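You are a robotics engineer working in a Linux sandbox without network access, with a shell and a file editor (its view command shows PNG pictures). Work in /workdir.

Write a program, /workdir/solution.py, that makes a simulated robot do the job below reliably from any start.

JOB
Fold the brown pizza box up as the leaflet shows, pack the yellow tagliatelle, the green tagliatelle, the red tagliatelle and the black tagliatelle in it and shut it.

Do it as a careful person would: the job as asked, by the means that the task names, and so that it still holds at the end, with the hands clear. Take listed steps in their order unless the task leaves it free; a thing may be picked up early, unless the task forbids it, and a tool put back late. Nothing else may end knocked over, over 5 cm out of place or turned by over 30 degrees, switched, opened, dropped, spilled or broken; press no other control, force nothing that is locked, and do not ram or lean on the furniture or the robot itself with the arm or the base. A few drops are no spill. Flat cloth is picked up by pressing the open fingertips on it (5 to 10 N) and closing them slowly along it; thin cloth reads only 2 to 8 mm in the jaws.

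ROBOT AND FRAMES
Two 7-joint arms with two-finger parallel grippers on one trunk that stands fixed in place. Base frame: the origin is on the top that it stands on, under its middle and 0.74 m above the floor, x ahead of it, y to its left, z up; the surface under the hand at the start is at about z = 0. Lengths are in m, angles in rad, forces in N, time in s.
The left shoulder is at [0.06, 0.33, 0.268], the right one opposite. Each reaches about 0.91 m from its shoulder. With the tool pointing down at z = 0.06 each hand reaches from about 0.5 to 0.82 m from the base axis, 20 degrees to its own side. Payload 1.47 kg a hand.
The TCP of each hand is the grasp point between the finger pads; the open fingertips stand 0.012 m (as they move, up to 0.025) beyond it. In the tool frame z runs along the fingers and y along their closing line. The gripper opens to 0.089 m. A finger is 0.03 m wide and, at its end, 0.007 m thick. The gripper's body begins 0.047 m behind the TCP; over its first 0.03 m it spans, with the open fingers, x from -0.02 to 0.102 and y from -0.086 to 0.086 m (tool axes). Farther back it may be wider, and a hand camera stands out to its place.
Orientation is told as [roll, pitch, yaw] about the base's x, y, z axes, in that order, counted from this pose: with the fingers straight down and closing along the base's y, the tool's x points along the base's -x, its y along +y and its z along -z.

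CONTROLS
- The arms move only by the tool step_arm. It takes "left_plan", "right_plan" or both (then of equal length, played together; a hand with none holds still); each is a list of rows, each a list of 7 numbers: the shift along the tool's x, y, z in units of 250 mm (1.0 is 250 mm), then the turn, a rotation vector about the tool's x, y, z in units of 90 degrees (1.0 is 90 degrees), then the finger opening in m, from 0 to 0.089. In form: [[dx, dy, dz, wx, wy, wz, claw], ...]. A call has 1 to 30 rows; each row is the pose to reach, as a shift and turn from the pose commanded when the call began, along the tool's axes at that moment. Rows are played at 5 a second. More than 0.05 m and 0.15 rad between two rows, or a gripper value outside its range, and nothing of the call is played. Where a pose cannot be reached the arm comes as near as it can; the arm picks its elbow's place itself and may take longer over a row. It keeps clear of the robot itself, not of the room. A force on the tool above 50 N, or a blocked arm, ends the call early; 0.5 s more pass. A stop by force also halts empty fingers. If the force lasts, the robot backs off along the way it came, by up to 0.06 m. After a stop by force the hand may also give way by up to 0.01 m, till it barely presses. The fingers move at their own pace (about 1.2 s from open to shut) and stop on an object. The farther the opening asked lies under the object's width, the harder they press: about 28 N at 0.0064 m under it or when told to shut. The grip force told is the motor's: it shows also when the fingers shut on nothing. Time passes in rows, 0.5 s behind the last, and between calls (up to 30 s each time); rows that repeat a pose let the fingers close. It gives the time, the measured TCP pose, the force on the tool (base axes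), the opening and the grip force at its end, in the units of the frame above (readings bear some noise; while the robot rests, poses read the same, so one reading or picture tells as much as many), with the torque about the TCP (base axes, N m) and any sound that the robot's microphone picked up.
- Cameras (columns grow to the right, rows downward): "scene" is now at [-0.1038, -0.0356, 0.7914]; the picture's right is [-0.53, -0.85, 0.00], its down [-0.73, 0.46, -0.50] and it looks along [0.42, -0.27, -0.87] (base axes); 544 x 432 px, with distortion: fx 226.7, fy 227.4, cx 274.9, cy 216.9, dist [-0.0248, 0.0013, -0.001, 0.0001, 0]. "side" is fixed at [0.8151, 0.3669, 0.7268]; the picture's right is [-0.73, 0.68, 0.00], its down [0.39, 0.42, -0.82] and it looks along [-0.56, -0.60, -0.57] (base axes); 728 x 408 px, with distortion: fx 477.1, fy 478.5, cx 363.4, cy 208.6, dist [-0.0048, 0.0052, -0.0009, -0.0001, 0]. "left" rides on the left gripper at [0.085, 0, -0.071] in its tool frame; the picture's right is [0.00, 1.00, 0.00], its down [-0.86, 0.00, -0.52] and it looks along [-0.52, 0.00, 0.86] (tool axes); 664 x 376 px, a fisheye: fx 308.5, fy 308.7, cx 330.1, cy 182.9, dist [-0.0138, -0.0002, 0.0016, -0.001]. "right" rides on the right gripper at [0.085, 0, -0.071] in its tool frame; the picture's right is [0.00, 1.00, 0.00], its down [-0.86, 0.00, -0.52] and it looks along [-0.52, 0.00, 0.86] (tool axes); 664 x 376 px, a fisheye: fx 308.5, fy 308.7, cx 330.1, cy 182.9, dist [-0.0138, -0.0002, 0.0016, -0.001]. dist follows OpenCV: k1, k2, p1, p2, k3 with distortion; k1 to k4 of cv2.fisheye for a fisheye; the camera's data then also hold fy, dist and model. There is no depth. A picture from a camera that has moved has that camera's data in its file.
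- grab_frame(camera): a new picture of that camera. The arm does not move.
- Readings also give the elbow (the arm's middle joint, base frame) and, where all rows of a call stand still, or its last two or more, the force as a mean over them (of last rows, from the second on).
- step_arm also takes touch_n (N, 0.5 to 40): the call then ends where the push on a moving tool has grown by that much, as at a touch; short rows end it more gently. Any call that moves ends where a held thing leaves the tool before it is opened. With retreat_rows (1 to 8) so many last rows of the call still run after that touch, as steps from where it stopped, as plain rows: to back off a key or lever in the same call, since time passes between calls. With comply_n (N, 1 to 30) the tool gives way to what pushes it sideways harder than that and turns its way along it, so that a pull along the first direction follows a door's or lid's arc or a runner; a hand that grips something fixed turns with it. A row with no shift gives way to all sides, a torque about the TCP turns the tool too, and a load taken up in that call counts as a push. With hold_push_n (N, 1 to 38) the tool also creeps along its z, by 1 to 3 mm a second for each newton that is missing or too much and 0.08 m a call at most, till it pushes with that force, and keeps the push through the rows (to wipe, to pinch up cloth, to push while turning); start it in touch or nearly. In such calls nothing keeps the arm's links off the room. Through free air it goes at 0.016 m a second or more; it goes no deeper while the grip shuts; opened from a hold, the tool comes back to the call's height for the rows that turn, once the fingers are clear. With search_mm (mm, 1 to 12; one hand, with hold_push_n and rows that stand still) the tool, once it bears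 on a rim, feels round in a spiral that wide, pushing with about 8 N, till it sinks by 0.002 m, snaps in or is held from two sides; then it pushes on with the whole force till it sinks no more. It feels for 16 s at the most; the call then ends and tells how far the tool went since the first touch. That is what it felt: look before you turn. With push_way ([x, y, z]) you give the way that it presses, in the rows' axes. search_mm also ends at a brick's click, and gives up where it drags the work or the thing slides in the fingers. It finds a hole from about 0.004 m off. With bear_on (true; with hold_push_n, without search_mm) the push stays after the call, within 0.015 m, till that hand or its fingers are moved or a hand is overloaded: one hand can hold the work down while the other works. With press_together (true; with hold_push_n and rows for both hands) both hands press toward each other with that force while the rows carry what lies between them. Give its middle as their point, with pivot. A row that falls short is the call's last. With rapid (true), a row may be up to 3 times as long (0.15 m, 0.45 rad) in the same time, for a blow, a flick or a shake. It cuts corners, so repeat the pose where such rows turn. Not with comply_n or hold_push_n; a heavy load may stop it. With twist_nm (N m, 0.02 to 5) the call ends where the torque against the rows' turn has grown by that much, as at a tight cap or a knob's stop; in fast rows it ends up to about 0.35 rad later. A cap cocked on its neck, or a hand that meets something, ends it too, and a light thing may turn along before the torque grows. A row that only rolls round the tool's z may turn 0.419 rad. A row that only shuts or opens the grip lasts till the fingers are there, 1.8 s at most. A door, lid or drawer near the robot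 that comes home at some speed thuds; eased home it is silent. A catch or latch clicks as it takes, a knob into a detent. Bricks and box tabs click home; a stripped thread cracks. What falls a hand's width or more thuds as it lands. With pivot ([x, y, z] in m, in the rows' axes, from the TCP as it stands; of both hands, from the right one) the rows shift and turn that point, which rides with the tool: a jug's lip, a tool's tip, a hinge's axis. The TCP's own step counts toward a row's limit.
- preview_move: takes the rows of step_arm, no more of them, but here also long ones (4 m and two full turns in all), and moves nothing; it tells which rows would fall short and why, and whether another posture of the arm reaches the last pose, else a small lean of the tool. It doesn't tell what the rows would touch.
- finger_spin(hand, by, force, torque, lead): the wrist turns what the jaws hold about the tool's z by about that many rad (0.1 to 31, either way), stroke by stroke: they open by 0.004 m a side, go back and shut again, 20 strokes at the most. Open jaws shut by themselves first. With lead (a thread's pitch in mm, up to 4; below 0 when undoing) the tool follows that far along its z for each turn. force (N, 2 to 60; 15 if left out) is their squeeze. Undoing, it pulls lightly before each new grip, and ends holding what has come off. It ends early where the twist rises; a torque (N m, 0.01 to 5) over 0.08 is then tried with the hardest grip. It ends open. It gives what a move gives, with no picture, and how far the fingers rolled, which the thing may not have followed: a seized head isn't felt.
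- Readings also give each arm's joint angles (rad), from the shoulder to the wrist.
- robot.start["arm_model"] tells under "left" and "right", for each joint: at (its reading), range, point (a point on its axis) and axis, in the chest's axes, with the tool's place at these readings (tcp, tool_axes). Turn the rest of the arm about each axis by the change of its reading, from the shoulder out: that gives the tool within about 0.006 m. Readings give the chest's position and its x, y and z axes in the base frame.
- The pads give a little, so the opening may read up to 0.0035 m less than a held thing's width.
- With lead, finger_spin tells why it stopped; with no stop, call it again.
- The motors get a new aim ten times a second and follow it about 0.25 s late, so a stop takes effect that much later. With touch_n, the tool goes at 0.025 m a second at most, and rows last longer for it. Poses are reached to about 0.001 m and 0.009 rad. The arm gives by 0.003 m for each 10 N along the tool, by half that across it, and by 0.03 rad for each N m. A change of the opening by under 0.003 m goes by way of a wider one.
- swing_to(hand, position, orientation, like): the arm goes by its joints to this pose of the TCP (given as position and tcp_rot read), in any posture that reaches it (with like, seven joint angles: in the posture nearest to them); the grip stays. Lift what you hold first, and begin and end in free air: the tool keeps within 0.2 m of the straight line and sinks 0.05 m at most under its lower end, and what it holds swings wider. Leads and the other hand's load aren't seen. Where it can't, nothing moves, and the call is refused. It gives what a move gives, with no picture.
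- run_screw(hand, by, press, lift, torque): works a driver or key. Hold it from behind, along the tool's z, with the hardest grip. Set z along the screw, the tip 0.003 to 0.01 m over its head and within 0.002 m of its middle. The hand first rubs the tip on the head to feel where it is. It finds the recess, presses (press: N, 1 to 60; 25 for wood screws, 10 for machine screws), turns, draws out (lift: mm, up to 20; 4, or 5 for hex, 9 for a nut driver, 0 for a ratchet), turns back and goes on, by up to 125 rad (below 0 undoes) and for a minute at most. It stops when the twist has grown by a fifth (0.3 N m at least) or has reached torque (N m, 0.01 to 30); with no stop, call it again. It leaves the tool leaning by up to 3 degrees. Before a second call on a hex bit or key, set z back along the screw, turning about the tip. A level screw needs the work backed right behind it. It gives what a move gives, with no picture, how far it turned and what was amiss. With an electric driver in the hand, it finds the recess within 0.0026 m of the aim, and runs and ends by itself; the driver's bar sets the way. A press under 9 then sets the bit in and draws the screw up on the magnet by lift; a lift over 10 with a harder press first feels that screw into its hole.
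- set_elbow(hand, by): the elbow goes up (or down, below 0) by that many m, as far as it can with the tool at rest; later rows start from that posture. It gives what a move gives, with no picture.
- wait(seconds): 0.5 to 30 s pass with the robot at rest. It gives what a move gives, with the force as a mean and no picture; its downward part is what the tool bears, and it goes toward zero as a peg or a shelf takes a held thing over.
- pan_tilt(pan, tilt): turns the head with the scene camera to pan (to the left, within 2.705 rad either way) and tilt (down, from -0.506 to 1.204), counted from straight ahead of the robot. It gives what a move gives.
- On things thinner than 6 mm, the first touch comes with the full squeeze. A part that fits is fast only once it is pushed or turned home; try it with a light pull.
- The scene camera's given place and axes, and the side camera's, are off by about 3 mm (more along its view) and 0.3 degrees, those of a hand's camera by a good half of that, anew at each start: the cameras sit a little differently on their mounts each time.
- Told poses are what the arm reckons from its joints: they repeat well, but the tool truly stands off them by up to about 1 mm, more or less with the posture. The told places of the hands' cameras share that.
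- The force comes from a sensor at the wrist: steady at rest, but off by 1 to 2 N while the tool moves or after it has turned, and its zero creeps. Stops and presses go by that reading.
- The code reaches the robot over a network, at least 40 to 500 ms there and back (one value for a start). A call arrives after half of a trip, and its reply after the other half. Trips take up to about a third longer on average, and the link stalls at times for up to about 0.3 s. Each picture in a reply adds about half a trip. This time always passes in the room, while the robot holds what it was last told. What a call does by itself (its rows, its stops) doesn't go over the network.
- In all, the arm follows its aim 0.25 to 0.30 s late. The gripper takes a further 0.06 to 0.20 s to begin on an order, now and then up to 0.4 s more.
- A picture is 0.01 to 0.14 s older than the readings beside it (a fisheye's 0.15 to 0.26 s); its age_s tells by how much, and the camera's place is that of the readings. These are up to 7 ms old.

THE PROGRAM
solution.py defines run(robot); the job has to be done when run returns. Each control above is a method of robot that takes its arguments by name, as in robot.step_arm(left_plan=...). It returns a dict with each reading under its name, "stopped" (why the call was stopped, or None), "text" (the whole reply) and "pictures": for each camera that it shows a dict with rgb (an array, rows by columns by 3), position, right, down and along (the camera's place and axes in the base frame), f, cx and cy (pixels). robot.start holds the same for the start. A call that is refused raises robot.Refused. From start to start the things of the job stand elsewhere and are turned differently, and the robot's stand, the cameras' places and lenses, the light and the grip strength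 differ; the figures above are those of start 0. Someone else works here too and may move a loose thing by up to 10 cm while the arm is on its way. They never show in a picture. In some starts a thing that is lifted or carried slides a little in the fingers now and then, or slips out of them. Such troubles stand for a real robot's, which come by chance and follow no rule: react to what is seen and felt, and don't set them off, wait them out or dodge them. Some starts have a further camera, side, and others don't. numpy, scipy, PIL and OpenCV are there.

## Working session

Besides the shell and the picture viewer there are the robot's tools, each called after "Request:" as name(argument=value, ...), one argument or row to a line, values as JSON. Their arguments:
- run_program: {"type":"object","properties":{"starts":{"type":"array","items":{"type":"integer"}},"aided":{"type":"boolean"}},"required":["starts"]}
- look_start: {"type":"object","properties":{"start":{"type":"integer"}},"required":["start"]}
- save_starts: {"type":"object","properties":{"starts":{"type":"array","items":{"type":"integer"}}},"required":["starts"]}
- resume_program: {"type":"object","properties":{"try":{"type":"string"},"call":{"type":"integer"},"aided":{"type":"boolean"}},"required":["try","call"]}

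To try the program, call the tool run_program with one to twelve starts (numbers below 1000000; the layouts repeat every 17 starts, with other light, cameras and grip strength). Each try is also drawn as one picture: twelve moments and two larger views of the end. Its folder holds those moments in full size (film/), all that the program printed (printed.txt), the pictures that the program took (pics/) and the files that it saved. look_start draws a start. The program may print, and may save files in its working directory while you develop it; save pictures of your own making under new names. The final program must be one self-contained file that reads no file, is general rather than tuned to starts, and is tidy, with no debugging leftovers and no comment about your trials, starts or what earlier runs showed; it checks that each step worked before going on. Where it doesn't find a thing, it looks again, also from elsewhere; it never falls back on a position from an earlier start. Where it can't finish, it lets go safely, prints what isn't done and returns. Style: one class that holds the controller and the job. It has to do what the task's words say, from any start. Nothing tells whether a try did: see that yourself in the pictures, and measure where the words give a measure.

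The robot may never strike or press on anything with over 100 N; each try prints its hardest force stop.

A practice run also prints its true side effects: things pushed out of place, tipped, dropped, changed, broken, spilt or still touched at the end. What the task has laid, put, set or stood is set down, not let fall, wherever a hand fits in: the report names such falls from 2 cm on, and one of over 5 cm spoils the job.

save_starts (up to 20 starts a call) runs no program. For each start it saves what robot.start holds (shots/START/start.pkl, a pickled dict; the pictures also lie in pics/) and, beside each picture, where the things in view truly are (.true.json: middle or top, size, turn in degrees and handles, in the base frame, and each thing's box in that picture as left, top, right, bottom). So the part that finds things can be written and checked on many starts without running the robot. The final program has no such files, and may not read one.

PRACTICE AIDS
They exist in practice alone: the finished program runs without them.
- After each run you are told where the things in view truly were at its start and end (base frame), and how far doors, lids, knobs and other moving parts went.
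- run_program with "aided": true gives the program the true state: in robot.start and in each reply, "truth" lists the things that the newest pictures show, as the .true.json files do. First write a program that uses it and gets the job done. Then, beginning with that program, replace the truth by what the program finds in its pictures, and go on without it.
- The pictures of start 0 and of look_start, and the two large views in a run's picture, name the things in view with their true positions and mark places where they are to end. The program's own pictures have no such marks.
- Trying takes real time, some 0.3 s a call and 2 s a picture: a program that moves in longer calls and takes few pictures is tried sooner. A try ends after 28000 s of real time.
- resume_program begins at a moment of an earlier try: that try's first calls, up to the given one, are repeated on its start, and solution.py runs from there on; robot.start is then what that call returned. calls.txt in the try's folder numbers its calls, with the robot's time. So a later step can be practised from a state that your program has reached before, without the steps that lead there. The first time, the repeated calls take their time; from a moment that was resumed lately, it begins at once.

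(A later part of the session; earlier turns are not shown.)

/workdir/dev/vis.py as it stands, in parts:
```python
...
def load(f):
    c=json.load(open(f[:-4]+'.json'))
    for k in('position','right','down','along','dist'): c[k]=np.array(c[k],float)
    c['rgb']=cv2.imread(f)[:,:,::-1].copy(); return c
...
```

View /workdir/pics/m.png

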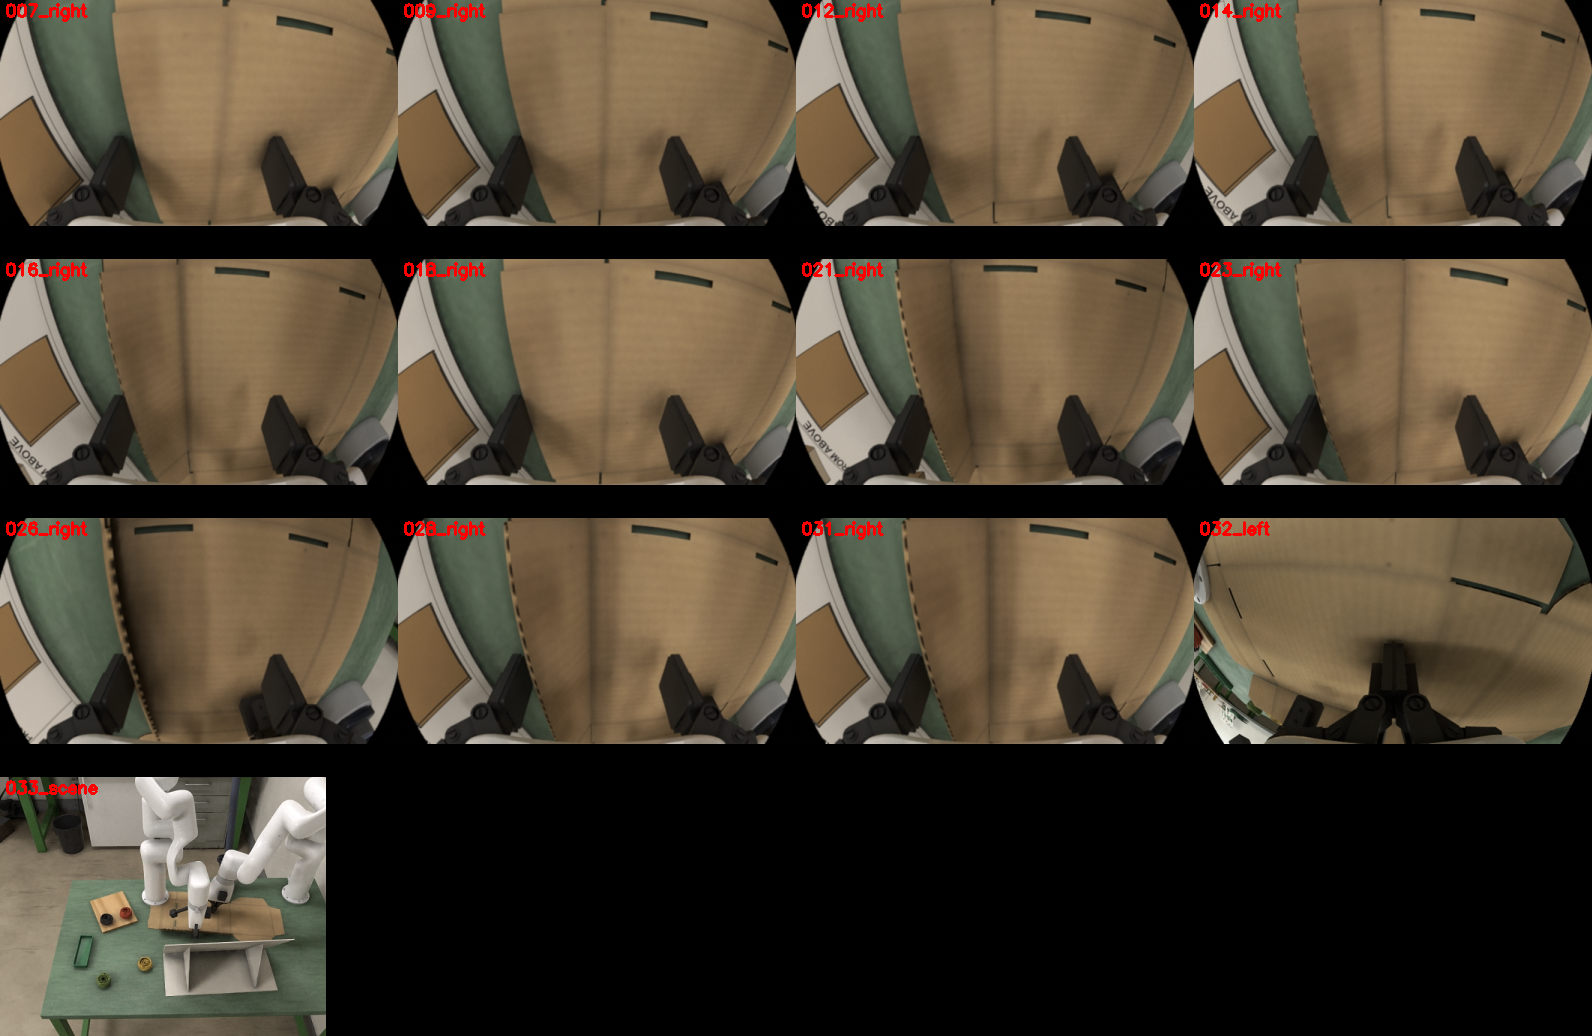

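```bash
cd /workdir; ls; ls runs dev; cat dev/lib0.py; cat dev/e4.py; cat dev/vis.py; cat dev/mont.py; cat dev/last.sh
```

```text
dev
pics
runs
shots
solution.py
start0
dev:
e1.py
e2.py
e3.py
e4.py
last.sh
lib0.py
mont.py
vis.py

runs:
002_start0
003_start0
004_start2
005_start2
006_start2
007_start2
008_start2
009_start11
import numpy as np, cv2, json, pickle
from scipy.spatial.transform import Rotation as Rot, Slerp
R0=np.diag([-1.,1.,-1.])
def rpy(r,p,y): return Rot.from_euler('xyz',[r,p,y]).as_matrix()@R0
def unit(v): v=np.asarray(v,float); return v/np.linalg.norm(v)
def frame(z,y):
    z=unit(z); y=np.asarray(y,float); y=unit(y-z*(y@z)); return np.column_stack([np.cross(y,z),y,z])
class C:
    def __init__(s,robot):
        s.r=robot; s.last=robot.start; s.cmd={}; s.op={}
        for h in('left','right'): s.sync(h); s.op[h]=min(0.089,s.last[h+'_opening'])
    def pose(s,h): return np.array(s.last[h+'_position']),rpy(*s.last[h+'_tcp_rot'])
    def sync(s,h): s.cmd[h]=s.pose(h)
    def show(s,tag=''):
        l=s.last
        print(tag,'t=%.1f'%l['clock'],'stop',l['stopped'])
        for h in('left','right'):
            print('   ',h,l[h+'_position'],l[h+'_tcp_rot'],'F',l[h+'_contact_force'],'op',l[h+'_opening'],l[h+'_grasp_force'],'q',l[h+'_joint angles'])
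    def path(s,h,way,step=0.04,rstep=0.14):
        p,R=s.cmd[h]; op=s.op[h]; out=[]
        for w in way:
            q=np.array(w[0],float) if w[0] is not None else p; S=w[1] if len(w)>1 and w[1] is not None else R
            if len(w)>2 and w[2] is not None: op=w[2]
            rv=Rot.from_matrix(R.T@S).as_rotvec()
            n=max(1,int(np.ceil(max(np.linalg.norm(q-p)/step,np.linalg.norm(rv)/rstep))))
            for i in range(1,n+1): out.append((p+(q-p)*i/n,R@Rot.from_rotvec(rv*i/n).as_matrix(),op))
            p,R=q,S
        return out
    def rows(s,h,ps):
        p,R=s.cmd[h]
        return [[*(R.T@(q-p)/0.25).tolist(),*(Rot.from_matrix(R.T@S).as_rotvec()/(np.pi/2)).tolist(),float(o)] for q,S,o in ps]
    def play(s,plans,**kw):
        n=max(len(v) for v in plans.values())
        plans={h:v+[v[-1]]*(n-len(v)) for h,v in plans.items()}
        for i in range(0,n,20):
            s.last=s.r.step_arm(**{h+'_plan':s.rows(h,v[i:i+20]) for h,v in plans.items()},**kw)
            for h,v in plans.items():
                q,S,o=v[i:i+20][-1]; s.cmd[h]=(q,S); s.op[h]=o
            ex=s.extra(s.last['text'])
            if ex: print('   NOTE',ex)
            for h in plans:
                p,R=s.pose(h)
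                if np.linalg.norm(p-s.cmd[h][0])>0.003+0.0007*np.linalg.norm(s.last[h+'_contact_force']) and not s.last['stopped']:
                    print('   SHORT',h,np.round(p-s.cmd[h][0],4)); s.sync(h)
            if s.last['stopped']:
                for h in plans: s.sync(h)
                print('STOPPED',s.last['stopped']); return False
        return True
    def go(s,h,*way,step=0.04,rstep=0.14,**kw): return s.play({h:s.path(h,way,step,rstep)},**kw)
    def pic(s,c):
        r=s.r.grab_frame(camera=c); s.last['truth']=r.get('truth',[]); return r

    def extra(s,t):
        return [l for l in t.split('\n') if not l.startswith(('clock','left_','right_','chest','head pan','left joints','right joints'))]
    def truth(s,cams=('scene',)):
        d={}
        for c in cams:
            r=s.pic(c)
            for t in r.get('truth',[]): d[t['name']]=t
        b=d.get('brown pizza box')
        print('   TRUTH',b and (b['centre'],b['yaw'],b['tilt']),{k[16:]:t['now'] for k,t in d.items() if 'now' in t})
        return d
    def brief(s,h,tag='',B=None):
        l=s.last; p,R=s.pose(h); F=np.array(l[h+'_contact_force']); M=np.array(l[h+'_moment'])
        tr={t['name'][16:]:t for t in l.get('truth',[])}
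        b=[t for t in l.get('truth',[]) if t['name']=='brown pizza box']
        print('%-10s t%.1f'%(tag,l['clock']),h[0],'err',np.round((p-s.cmd[h][0])*1000,1),'F',F,'M',M,'op',l[h+'_opening'],l[h+'_grasp_force'],'|',b and (b[0]['centre'],b[0]['yaw'],b[0]['tilt']),{k:t['now'] for k,t in tr.items() if abs(t.get('now',0))>0.5})
def tipz(w):
    qs=np.linspace(0,0.87,200); ws=2*(0.035+0.035465*np.cos(qs)-0.042039*np.sin(qs)-0.026)
    q=np.interp(w,ws[::-1],qs[::-1]); return 0.012+0.035465*np.sin(q)+0.042039*(np.cos(q)-1)
def rotax(a,t): return Rot.from_rotvec(unit(a)*t).as_matrix()
class Box:
    def __init__(s,truth):
        d={t['name']:t for t in truth}; b=d['brown pizza box']; s.o=np.array([*b['centre'][:2],0.]); s.yaw=np.radians(b['yaw'])
        if 'brown pizza box lid' in d and abs(d['brown pizza box lid']['now'])<60:
            v=np.array(d['brown pizza box lid']['pivot'])-s.o; s.yaw=np.arctan2(v[1],v[0])-np.pi/2
        s.R=rotax([0,0,1],s.yaw)
    def P(s,*p): return s.o+s.R@np.array(p,float)
    def V(s,*p): return s.R@np.array(p,float)
def run(robot):
    c=C(robot); B=Box(robot.start['truth']); h='right'
    RL=rotax([0,1,0],-0.15)@rotax([1,0,0],-0.2)@rpy(0,0,0)
    def tipL(z): return (B.P(-0.03,0.07,z)-RL@[0,0,0.0242],RL,0.0)
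    c.go('left',([0.2,-0.08,0.23],rpy(0,0,0),0.0),tipL(0.06),tipL(0.01)); c.go('left',tipL(-0.006),step=0.004); c.brief('left','hold')
    out=B.V(1,0,0); ax=np.cross(out,[0,0,1.]); L=0.053; w=0.0888
    R=rotax(ax,-0.04)@frame([0,0,-1],-out)
    def pose(x,z,wc=w): return (B.P(0.0916+x,-0.01,z)-R@np.array([0,-w/2,tipz(w)]),R,wc)
    def obs(tag):
        c.pic('right'); c.brief(h,tag)
    c.go('right',([0.3,-0.6,0.3],rpy(0,0,0.8)),([0.27,-0.35,0.2],rpy(0,0,1.57)),pose(L+0.006,0.08),pose(L+0.006,0.01)); c.show()
    c.go(h,pose(L+0.006,-0.0005),step=0.004); obs('down')
    def arc(t,pre,low): t=np.radians(t); return pose((L-pre)*np.cos(t),(L-pre)*np.sin(t)-low)
    c.go(h,pose(L+0.001,-0.0005),pose(L-0.004,-0.0005),*[arc(t,0.004+t*0.0001,0.0005) for t in(3,7,12,17)]); obs('17')
    if abs([t for t in c.last['truth'] if t['name'].endswith('right side')][0]['now'])<8: return
    c.go(h,*[arc(t,0.005,0) for t in(25,30)]); obs('30')
    c.go(h,*[arc(t,0.005,0.003) for t in(35,40,45)]); obs('45')
    c.go(h,*[arc(t,0.005,0.008) for t in(50,55,60)]); obs('60')
    c.go(h,pose(0.05,0.01),step=0.01); obs('release')
    c.go(h,pose(0.035,0.02),pose(0.002,0.035),step=0.005); obs('90')
    c.go(h,pose(0.05,0.01),step=0.01); obs('release')
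    c.go(h,pose(0.035,0.02),pose(0.002,0.04),pose(-0.02,0.035),step=0.005); obs('120')
    c.go(h,pose(0.0,0.04),pose(0.04,0.02),step=0.01); obs('release')
    c.last=robot.wait(seconds=10); obs('wait')
    c.pic('left'); c.pic('scene')
import numpy as np,cv2,json,glob,pickle
def load(f):
    c=json.load(open(f[:-4]+'.json'))
    for k in('position','right','down','along','dist'): c[k]=np.array(c[k],float)
    c['rgb']=cv2.imread(f)[:,:,::-1].copy(); return c
def project(c,P):
    d=np.asarray(P,float)-c['position']; x=d@c['right'];y=d@c['down'];z=d@c['along']; k=c['dist']
    if c['model']=='fisheye':
        r=np.hypot(x,y)+1e-12; t=np.arctan2(r,z); t2=t*t
        s=t*(1+t2*(k[0]+t2*(k[1]+t2*(k[2]+t2*k[3]))))/r
        u,v=x*s,y*s; ok=t<1.05
    else:
        ok=z>0.02; z=np.where(ok,z,1); x=x/z;y=y/z; r2=x*x+y*y; ok&=r2<3
        g=1+r2*(k[0]+r2*(k[1]+r2*k[4])); u=x*g+2*k[2]*x*y+k[3]*(r2+2*x*x); v=y*g+k[2]*(r2+2*y*y)+2*k[3]*x*y
    u=c['cx']+c['f']*u; v=c['cy']+c['fy']*v
    H,W=c['rgb'].shape[:2]
    return u,v,ok&(u>=0)&(v>=0)&(u<=W-1)&(v<=H-1)
def ortho(c,o,yaw,xr,yr,res,z=0.003):
    # image: columns = box x, rows = -box y
    xs=np.arange(xr[0],xr[1],res); ys=np.arange(yr[1],yr[0],-res); X,Y=np.meshgrid(xs,ys)
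    cs,sn=np.cos(yaw),np.sin(yaw)
    P=np.stack([o[0]+cs*X-sn*Y,o[1]+sn*X+cs*Y,X*0+z],-1)
    u,v,ok=project(c,P)
    im=cv2.remap(c['rgb'],u.astype('f4'),v.astype('f4'),cv2.INTER_CUBIC); im[~ok]=0
    return im
def grid(im,xr,yr,res,step=0.02):
    im=im.copy()
    for x in np.arange(np.ceil(xr[0]/step)*step,xr[1],step):
        u=int(round((x-xr[0])/res)); cv2.line(im,(u,0),(u,6),(255,0,0),1); cv2.putText(im,'%d'%round(x*1000),(u-10,16),0,0.33,(255,255,0),1)
        for y in np.arange(np.ceil(yr[0]/step)*step,yr[1],step):
            v=int(round((yr[1]-y)/res)); cv2.circle(im,(u,v),1,(255,0,0),-1)
    for y in np.arange(np.ceil(yr[0]/step)*step,yr[1],step):
        v=int(round((yr[1]-y)/res)); cv2.putText(im,'%d'%round(y*1000),(0,v+4),0,0.33,(255,255,0),1)
    return im
import sys,cv2,numpy as np,glob,os
def mont(files,out,cols=2,scale=1.0,rot=False):
    ims=[]
    for f in files:
        im=cv2.imread(f)
        if rot: im=im[::-1,::-1].copy()
        im=cv2.resize(im,None,fx=scale,fy=scale,interpolation=cv2.INTER_CUBIC if scale>1 else cv2.INTER_AREA)
        cv2.putText(im,os.path.basename(f)[:-4],(5,16),0,0.55,(0,0,255),2); ims.append(im)
    H=max(i.shape[0] for i in ims);W=max(i.shape[1] for i in ims)
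    ims=[cv2.copyMakeBorder(i,0,H-i.shape[0],0,W-i.shape[1],0) for i in ims]
    while len(ims)%cols: ims.append(ims[0]*0)
    cv2.imwrite(out,np.vstack([np.hstack(ims[i:i+cols]) for i in range(0,len(ims),cols)]))
if __name__=='__main__':
    mont(sys.argv[3:],'/workdir/pics/m.png',int(sys.argv[1]),float(sys.argv[2]))
#!/bin/bash
cd /workdir; R=$(ls -dt runs/* | head -1); echo $R; date; cat $R/printed.txt; ls $R/pics | grep png | tr '\n' ' '
```

View /workdir/start0/pics/000_scene.png

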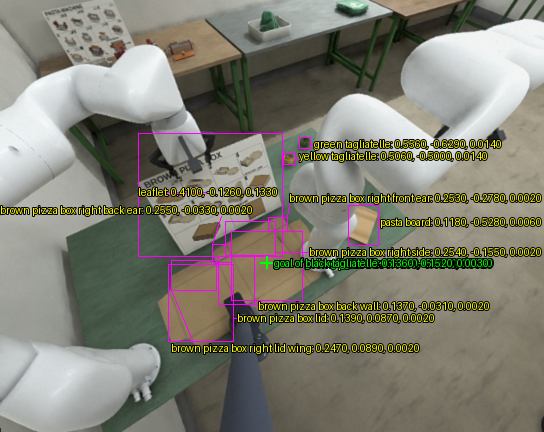

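View /workdir/start0/pics/000_side.png

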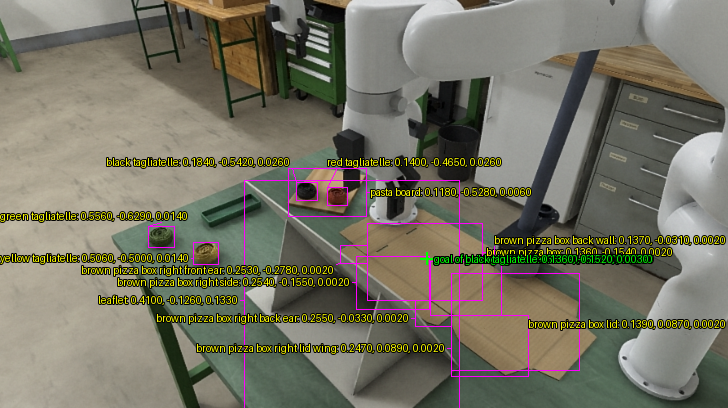

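```bash
cd /workdir; ls pics; ls shots/0 shots/0/pics; python -c "
import json
d=json.load(open('shots/0/pics/000_scene.true.json'))
for t in d['things']: print(t)
"; cat runs/009_start11/calls.txt | cut -c1-200 | tail -40
```

```text
all_scene0.png
all_scene1.png
all_side0.png
all_side1.png
m.png
shots/0:
pics
start.pkl

shots/0/pics:
000_left.json
000_left.png
000_left.true.json
000_right.json
000_right.png
000_right.true.json
000_scene.json
000_scene.png
000_scene.true.json
000_side.json
000_side.png
000_side.true.json
{'name': 'brown pizza box', 'centre': [0.136, -0.154, 0.002], 'size': [0.183, 0.193, 0.003], 'yaw': -1.0, 'tilt': 0, 'foot_top_z': [0.0, 0.003], 'box': [231, 231, 302, 300]}
{'name': 'yellow tagliatelle', 'centre': [0.506, -0.5, 0.014], 'size': [0.055, 0.054, 0.028], 'yaw': 104.0, 'tilt': 0, 'foot_top_z': [0.0, 0.028], 'box': [283, 153, 295, 164]}
{'name': 'brown pizza box inside', 'top': [0.136, -0.152, 0.003], 'size': [0.156, 0.156], 'yaw': -1.0}
{'name': 'green tagliatelle', 'centre': [0.556, -0.629, 0.014], 'size': [0.055, 0.054, 0.028], 'yaw': -16.0, 'tilt': 0, 'foot_top_z': [0.0, 0.028], 'box': [299, 137, 310, 148]}
{'name': 'red tagliatelle', 'centre': [0.14, -0.465, 0.026], 'size': [0.055, 0.054, 0.028], 'yaw': -160.0, 'tilt': 0, 'foot_top_z': [0.012, 0.04]}
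{'name': 'black tagliatelle', 'centre': [0.184, -0.542, 0.026], 'size': [0.055, 0.054, 0.028], 'yaw': -120.0, 'tilt': 0, 'foot_top_z': [0.012, 0.04]}
{'name': 'leaflet', 'centre': [0.41, -0.126, 0.133], 'size': [0.42, 0.193, 0.265], 'yaw': -91.0, 'tilt': 0, 'foot_top_z': [0.0, 0.265], 'box': [138, 133, 282, 256]}
{'name': 'brown pizza box right back ear', 'centre': [0.255, -0.033, 0.002], 'handles': [[0.251, -0.01, 0.002]], 'moves': 'turns', 'axis': [1.0, -0.01, 0.0], 'pivot': [0.256, -0.062, 0.002], 'now': 0.0, 'shut_open': [90.0, 0.0], 'box': [212, 244, 231, 262]}
{'name': 'brown pizza box right side', 'centre': [0.254, -0.155, 0.002], 'moves': 'turns', 'axis': [-0.01, -1.0, 0.0], 'pivot': [0.228, -0.155, 0.002], 'now': 0.0, 'shut_open': [90.0, 0.0], 'box': [225, 221, 275, 255]}
{'name': 'brown pizza box right lid wing', 'centre': [0.247, 0.089, 0.002], 'handles': [[0.263, 0.102, 0.002]], 'moves': 'turns', 'axis': [-0.01, -1.0, 0.0], 'pivot': [0.226, 0.086, 0.002], 'now': 0.0, 'shut_open': [90.0, 0.0], 'box': [171, 260, 216, 290]}
{'name': 'pasta board', 'centre': [0.118, -0.528, 0.006], 'size': [0.16, 0.2, 0.012], 'yaw': -60.0, 'tilt': 0, 'foot_top_z': [0.0, 0.012], 'box': [348, 205, 378, 245]}
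{'name': 'brown pizza box right front ear', 'centre': [0.253, -0.278, 0.002], 'handles': [[0.248, -0.301, 0.002]], 'moves': 'turns', 'axis': [-1.0, 0.01, 0.0], 'pivot': [0.254, -0.249, 0.002], 'now': -0.0, 'shut_open': [90.0, 0.0], 'box': [268, 217, 287, 231]}
{'name': 'brown pizza box back wall', 'centre': [0.137, -0.031, 0.002], 'moves': 'turns', 'axis': [1.0, -0.01, 0.0], 'pivot': [0.137, -0.058, 0.002], 'now': -0.0, 'shut_open': [90.0, 0.0], 'box': [218, 256, 254, 304]}
{'name': 'brown pizza box lid', 'centre': [0.139, 0.087, 0.002], 'moves': 'turns', 'axis': [1.0, -0.01, 0.0], 'pivot': [0.138, -0.005, 0.002], 'now': 0.0, 'shut_open': [90.0, 0.0], 'box': [168, 264, 233, 341]}
1 3.3 s step_arm
2 4.8 s step_arm
3 9.6 s step_arm
4 10.9 s step_arm
5 12.1 s step_arm
6 12.2 s grab_frame
7 14.4 s step_arm
8 14.5 s grab_frame
9 15.6 s step_arm
10 15.7 s grab_frame
11 16.9 s step_arm
12 17.0 s grab_frame
13 18.3 s step_arm
14 18.4 s grab_frame
15 19.8 s step_arm
16 19.9 s grab_frame
17 23.4 s step_arm
18 23.4 s grab_frame
19 25.3 s step_arm
20 25.4 s grab_frame
21 29.9 s step_arm
22 29.9 s grab_frame
23 32.2 s step_arm
24 32.3 s grab_frame
25 42.9 s wait
26 43.0 s grab_frame
27 43.2 s grab_frame
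28 43.3 s grab_frame
```

```bash
cd /workdir; cat runs/009_start11/printed.txt | cut -c1-260; ls runs/*/pics/*.png | wc -l; ls runs/009_start11 runs/009_start11/film; python - <<'E'
import json,glob
seen={}
for f in glob.glob('shots/*/pics/*.true.json'):
    for t in json.load(open(f))['things']:
        seen.setdefault(t['name'],t)
for k,t in seen.items(): print(t)
E
```

```text
hold       t4.8 l err [ 0.1 -0.7 11. ] F [-2.  13.  37.7] M [ 0.21  0.49 -0.14] op 0.0 22.3 | ([0.187, -0.145, 0.002], -5.0, 0) {}
 t=10.9 stop None
    left [0.1592, -0.0685, 0.0284] [-0.209, -0.145, -0.007] F [-1.2, 10.8, 35.2] op 0.0 22.5 q [0.759, 0.185, 0.473, 2.602, -0.852, 0.19, -1.124]
    right [0.2911, -0.1643, 0.0234] [0.044, 0.002, 1.476] F [1.4, -0.6, 1.2] op 0.0889 0.0 q [-0.656, -0.412, 1.445, 2.819, 0.867, 0.592, 1.653]
down       t12.1 r err [ 0.2 -0.2  0.9] F [ 0.7 -1.2  3.2] M [ 0.09  0.11 -0.02] op 0.0889 0.0 | ([0.187, -0.146, 0.002], -5.0, 0) {}
17         t14.4 r err [ 4.4 -2.1  0.7] F [13.3 -5.8 -0.5] M [ 0.06  0.19 -0.13] op 0.0891 0.4 | ([0.186, -0.147, 0.002], -6.0, 0) {'right side': 15.4}
30         t15.6 r err [ 3.7 -2.   1. ] F [12.1 -5.8  1.2] M [-0.01  0.08 -0.17] op 0.0891 0.1 | ([0.185, -0.147, 0.002], -6.0, 0) {'right side': 27.9}
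45         t16.9 r err [ 4.9 -1.7  2.5] F [13.6 -7.6  5.3] M [-0.06 -0.11 -0.2 ] op 0.0891 0.7 | ([0.185, -0.147, 0.001], -6.0, 0) {'right side': 39.7}
60         t18.3 r err [ 7.8 -1.7  5.8] F [ 17.2 -11.9  13.8] M [-0.1  -0.55 -0.25] op 0.0891 0.9 | ([0.185, -0.147, 0.001], -6.0, 0) {'right side': 50.3}
release    t19.8 r err [ 0.7 -1.2  0.4] F [ 4.1 -3.   3.4] M [ 0.1   0.06 -0.11] op 0.0889 0.4 | ([0.185, -0.147, 0.001], -6.0, 0) {'right side': 10.8}
90         t23.4 r err [ 8.4 -0.1 11.6] F [  9.9 -10.1  25.8] M [-0.11 -0.72 -0.17] op 0.09 2.5 | ([0.185, -0.147, 0.001], -6.0, 0) {'right side': 87.4}
release    t25.3 r err [-0.6  0.4  0.1] F [ 1.1 -0.6  1. ] M [0.07 0.14 0.  ] op 0.0889 0.0 | ([0.185, -0.147, 0.001], -6.0, 0) {'right side': 43.2}
120        t29.9 r err [ 1.2 -0.2  0.1] F [ 6.4 -0.9  0.7] M [ 0.09  0.13 -0.02] op 0.0889 0.1 | ([0.185, -0.147, 0.002], -6.0, 0) {'right side': 118.3}
release    t32.2 r err [ 0.  -0.3 -0.1] F [ 1.4 -0.7  1.5] M [0.08 0.18 0.  ] op 0.0889 0.0 | ([0.185, -0.148, 0.001], -6.0, 0) {'right side': 59.2}
wait       t42.9 r err [-0.1 -0.3 -0. ] F [ 1.5 -0.5  1.5] M [ 0.05  0.2  -0.01] op 0.0889 0.1 | ([0.185, -0.148, 0.001], -6.0, 0) {'right side': 59.2}
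120
runs/009_start11:
calls.txt
film
film.png
pics
printed.txt
solution.py

runs/009_start11/film:
00_0s.png
01_10s.png
02_10s.png
03_16s.png
04_23s.png
05_23s.png
06_30s.png
07_30s.png
08_43s.png
09_43s.png
10_43s.png
11_43s.png
{'name': 'brown pizza box', 'centre': [0.144, -0.146, 0.002], 'size': [0.183, 0.193, 0.003], 'yaw': 56.0, 'tilt': 0, 'foot_top_z': [0.0, 0.003], 'box': [288, 203, 351, 246]}
{'name': 'yellow tagliatelle', 'centre': [0.549, -0.116, 0.014], 'size': [0.055, 0.054, 0.028], 'yaw': 118.0, 'tilt': 0, 'foot_top_z': [0.0, 0.028], 'box': [423, 218, 439, 231]}
{'name': 'brown pizza box inside', 'top': [0.143, -0.145, 0.003], 'size': [0.156, 0.156], 'yaw': 56.0}
{'name': 'green tagliatelle', 'centre': [0.713, -0.255, 0.014], 'size': [0.055, 0.054, 0.028], 'yaw': 66.0, 'tilt': 0, 'foot_top_z': [0.0, 0.028], 'box': [473, 245, 491, 260]}
{'name': 'red tagliatelle', 'centre': [0.337, -0.374, 0.026], 'size': [0.055, 0.054, 0.028], 'yaw': -170.0, 'tilt': 0, 'foot_top_z': [0.012, 0.04], 'box': [350, 254, 368, 271]}
{'name': 'black tagliatelle', 'centre': [0.366, -0.457, 0.026], 'size': [0.055, 0.054, 0.028], 'yaw': -130.0, 'tilt': 0, 'foot_top_z': [0.012, 0.04], 'box': [356, 272, 375, 290]}
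{'name': 'leaflet', 'centre': [0.289, 0.082, 0.133], 'size': [0.42, 0.193, 0.265], 'yaw': -42.0, 'tilt': 0, 'foot_top_z': [0.0, 0.265], 'box': [310, 119, 420, 226]}
{'name': 'brown pizza box right front ear', 'centre': [0.312, -0.118, 0.002], 'handles': [[0.328, -0.134, 0.002]], 'moves': 'turns', 'axis': [-0.56, -0.83, 0.0], 'pivot': [0.288, -0.101, 0.002], 'now': -0.0, 'shut_open': [90.0, 0.0], 'box': [352, 218, 372, 229]}
{'name': 'pasta board', 'centre': [0.304, -0.432, 0.006], 'size': [0.16, 0.2, 0.012], 'yaw': -70.0, 'tilt': 0, 'foot_top_z': [0.0, 0.012], 'box': [310, 258, 385, 302]}
{'name': 'brown pizza box right side', 'centre': [0.211, -0.049, 0.002], 'moves': 'turns', 'axis': [0.83, -0.56, 0.0], 'pivot': [0.196, -0.071, 0.002], 'now': 0.0, 'shut_open': [90.0, 0.0], 'box': [314, 198, 359, 223]}
{'name': 'brown pizza box wall top', 'centre': [0.271, -0.233, 0.002], 'moves': 'turns', 'axis': [-0.56, -0.83, 0.0], 'pivot': [0.268, -0.231, 0.002], 'now': -0.0, 'shut_open': [90.0, 0.0], 'box': [326, 229, 364, 253]}
{'name': 'brown pizza box inner wall', 'centre': [0.295, -0.249, 0.002], 'handles': [[0.31, -0.26, 0.002]], 'moves': 'turns', 'axis': [-0.56, -0.83, 0.0], 'pivot': [0.273, -0.235, 0.002], 'now': -0.0, 'shut_open': [90.0, 0.0], 'box': [327, 230, 375, 259]}
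{'name': 'brown pizza box front wall', 'centre': [0.246, -0.216, 0.002], 'moves': 'turns', 'axis': [-0.56, -0.83, 0.0], 'pivot': [0.224, -0.201, 0.002], 'now': -0.0, 'shut_open': [90.0, 0.0], 'box': [314, 223, 363, 253]}
{'name': 'crumb tray', 'centre': [0.559, -0.318, 0.01], 'size': [0.148, 0.056, 0.02], 'yaw': 42.0, 'tilt': 0, 'foot_top_z': [0.0, 0.02], 'box': [408, 247, 456, 276]}
{'name': 'brown pizza box right back ear', 'centre': [0.11, 0.02, 0.002], 'handles': [[0.089, 0.03, 0.002]], 'moves': 'turns', 'axis': [0.56, 0.83, 0.0], 'pivot': [0.134, 0.004, 0.002], 'now': 0.0, 'shut_open': [90.0, 0.0], 'box': [304, 194, 323, 204]}
{'name': 'brown pizza box right lid wing', 'centre': [0.255, 0.098, 0.002], 'handles': [[0.272, 0.11, 0.002]], 'moves': 'turns', 'axis': [-0.04, -1.0, 0.0], 'pivot': [0.234, 0.096, 0.002], 'now': 0.0, 'shut_open': [90.0, 0.0], 'box': [213, 259, 269, 294]}
{'name': 'brown pizza box back wall', 'centre': [0.142, -0.019, 0.002], 'moves': 'turns', 'axis': [1.0, -0.04, 0.0], 'pivot': [0.141, -0.045, 0.002], 'now': -0.0, 'shut_open': [90.0, 0.0], 'box': [270, 249, 319, 297]}
{'name': 'brown pizza box lid', 'centre': [0.147, 0.099, 0.002], 'moves': 'turns', 'axis': [1.0, -0.04, 0.0], 'pivot': [0.143, 0.008, 0.002], 'now': 0.0, 'shut_open': [90.0, 0.0], 'box': [218, 261, 314, 354]}
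{'name': 'brown pizza box lid flap', 'centre': [0.219, 0.21, 0.002], 'handles': [[0.221, 0.224, 0.002]], 'moves': 'turns', 'axis': [1.0, -0.09, 0.0], 'pivot': [0.217, 0.188, 0.002], 'now': 0.0, 'shut_open': [90.0, 0.0], 'box': [257, 290, 268, 298]}
{'name': 'brown pizza box left front ear', 'centre': [0.091, -0.007, 0.002], 'handles': [[0.106, -0.027, 0.002]], 'moves': 'turns', 'axis': [-0.99, -0.16, 0.0], 'pivot': [0.086, 0.022, 0.002], 'now': -0.0, 'shut_open': [90.0, 0.0], 'box': [371, 226, 399, 239]}
{'name': 'brown pizza box left lid wing', 'centre': [0.195, 0.142, 0.002], 'handles': [[0.185, 0.159, 0.002]], 'moves': 'turns', 'axis': [0.39, 0.92, 0.0], 'pivot': [0.213, 0.13, 0.002], 'now': 0.0, 'shut_open': [90.0, 0.0], 'box': [306, 210, 315, 218]}
{'name': 'brown pizza box left back ear', 'centre': [0.059, 0.004, 0.002], 'handles': [[0.072, 0.025, 0.002]], 'moves': 'turns', 'axis': [0.99, -0.11, 0.0], 'pivot': [0.055, -0.025, 0.002], 'now': 0.0, 'shut_open': [90.0, 0.0], 'box': [447, 147, 467, 158]}
```

```bash
cd /workdir; ls runs/002_start0/pics/*.png runs/003_start0/pics/*.png; cat dev/e1.py | head -40
```

```text
runs/002_start0/pics/000_left.png
runs/002_start0/pics/000_right.png
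runs/002_start0/pics/000_scene.png
runs/002_start0/pics/000_side.png
runs/002_start0/pics/003_left.png
runs/002_start0/pics/005_left.png
runs/002_start0/pics/008_left.png
runs/002_start0/pics/010_left.png
runs/002_start0/pics/012_left.png
runs/002_start0/pics/015_left.png
runs/002_start0/pics/017_left.png
runs/002_start0/pics/019_left.png
runs/003_start0/pics/000_left.png
runs/003_start0/pics/000_right.png
runs/003_start0/pics/000_scene.png
runs/003_start0/pics/000_side.png
runs/003_start0/pics/007_scene.png
runs/003_start0/pics/009_scene.png
runs/003_start0/pics/011_scene.png
runs/003_start0/pics/013_scene.png
runs/003_start0/pics/015_scene.png
runs/003_start0/pics/016_side.png
runs/003_start0/pics/017_left.png
runs/003_start0/pics/022_scene.png
runs/003_start0/pics/023_side.png
runs/003_start0/pics/024_left.png
runs/003_start0/pics/025_right.png
def run(robot):
    c=C(robot)
    c.go('left',([0.25,-0.12,0.34],rpy(0,0,0)))
    print(c.last['text']); print(c.last.keys(), c.last.get('pictures',{}).keys())
    c.go('left',([0.28,-0.126,0.25],rpy(0,-0.5,0)))
    r=c.pic('left'); print(r['text'],r.keys())
    json.dump(r['truth'],open('truth.json','w'))
    c.go('left',([0.33,-0.04,0.22],rpy(0,-0.5,0))); c.pic('left'); c.show()
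    c.go('left',([0.33,-0.21,0.22],rpy(0,-0.5,0))); c.pic('left'); c.show()
    c.go('left',([0.29,-0.21,0.16],rpy(0,-0.5,0))); c.pic('left'); c.show()
    c.go('left',([0.29,-0.04,0.16],rpy(0,-0.5,0))); c.pic('left'); c.show()
    c.go('left',([0.25,-0.05,0.28],rpy(0,0.3,0))); c.pic('left'); c.show()
    c.go('left',([0.20,-0.15,0.14],rpy(0,0.3,0))); c.pic('left'); c.show()
    c.go('left',([0.22,0.05,0.14],rpy(0,0.3,0))); c.pic('left'); c.show()
    print(c.last['text'])
```

```bash
cd /workdir; python dev/mont.py 2 1.3 runs/002_start0/pics/003_left.png runs/002_start0/pics/005_left.png runs/002_start0/pics/012_left.png runs/002_start0/pics/015_left.png; python - <<'E'
import cv2
im=cv2.imread('/workdir/pics/m.png'); print(im.shape)
E
```

```text
(978, 1726, 3)
```

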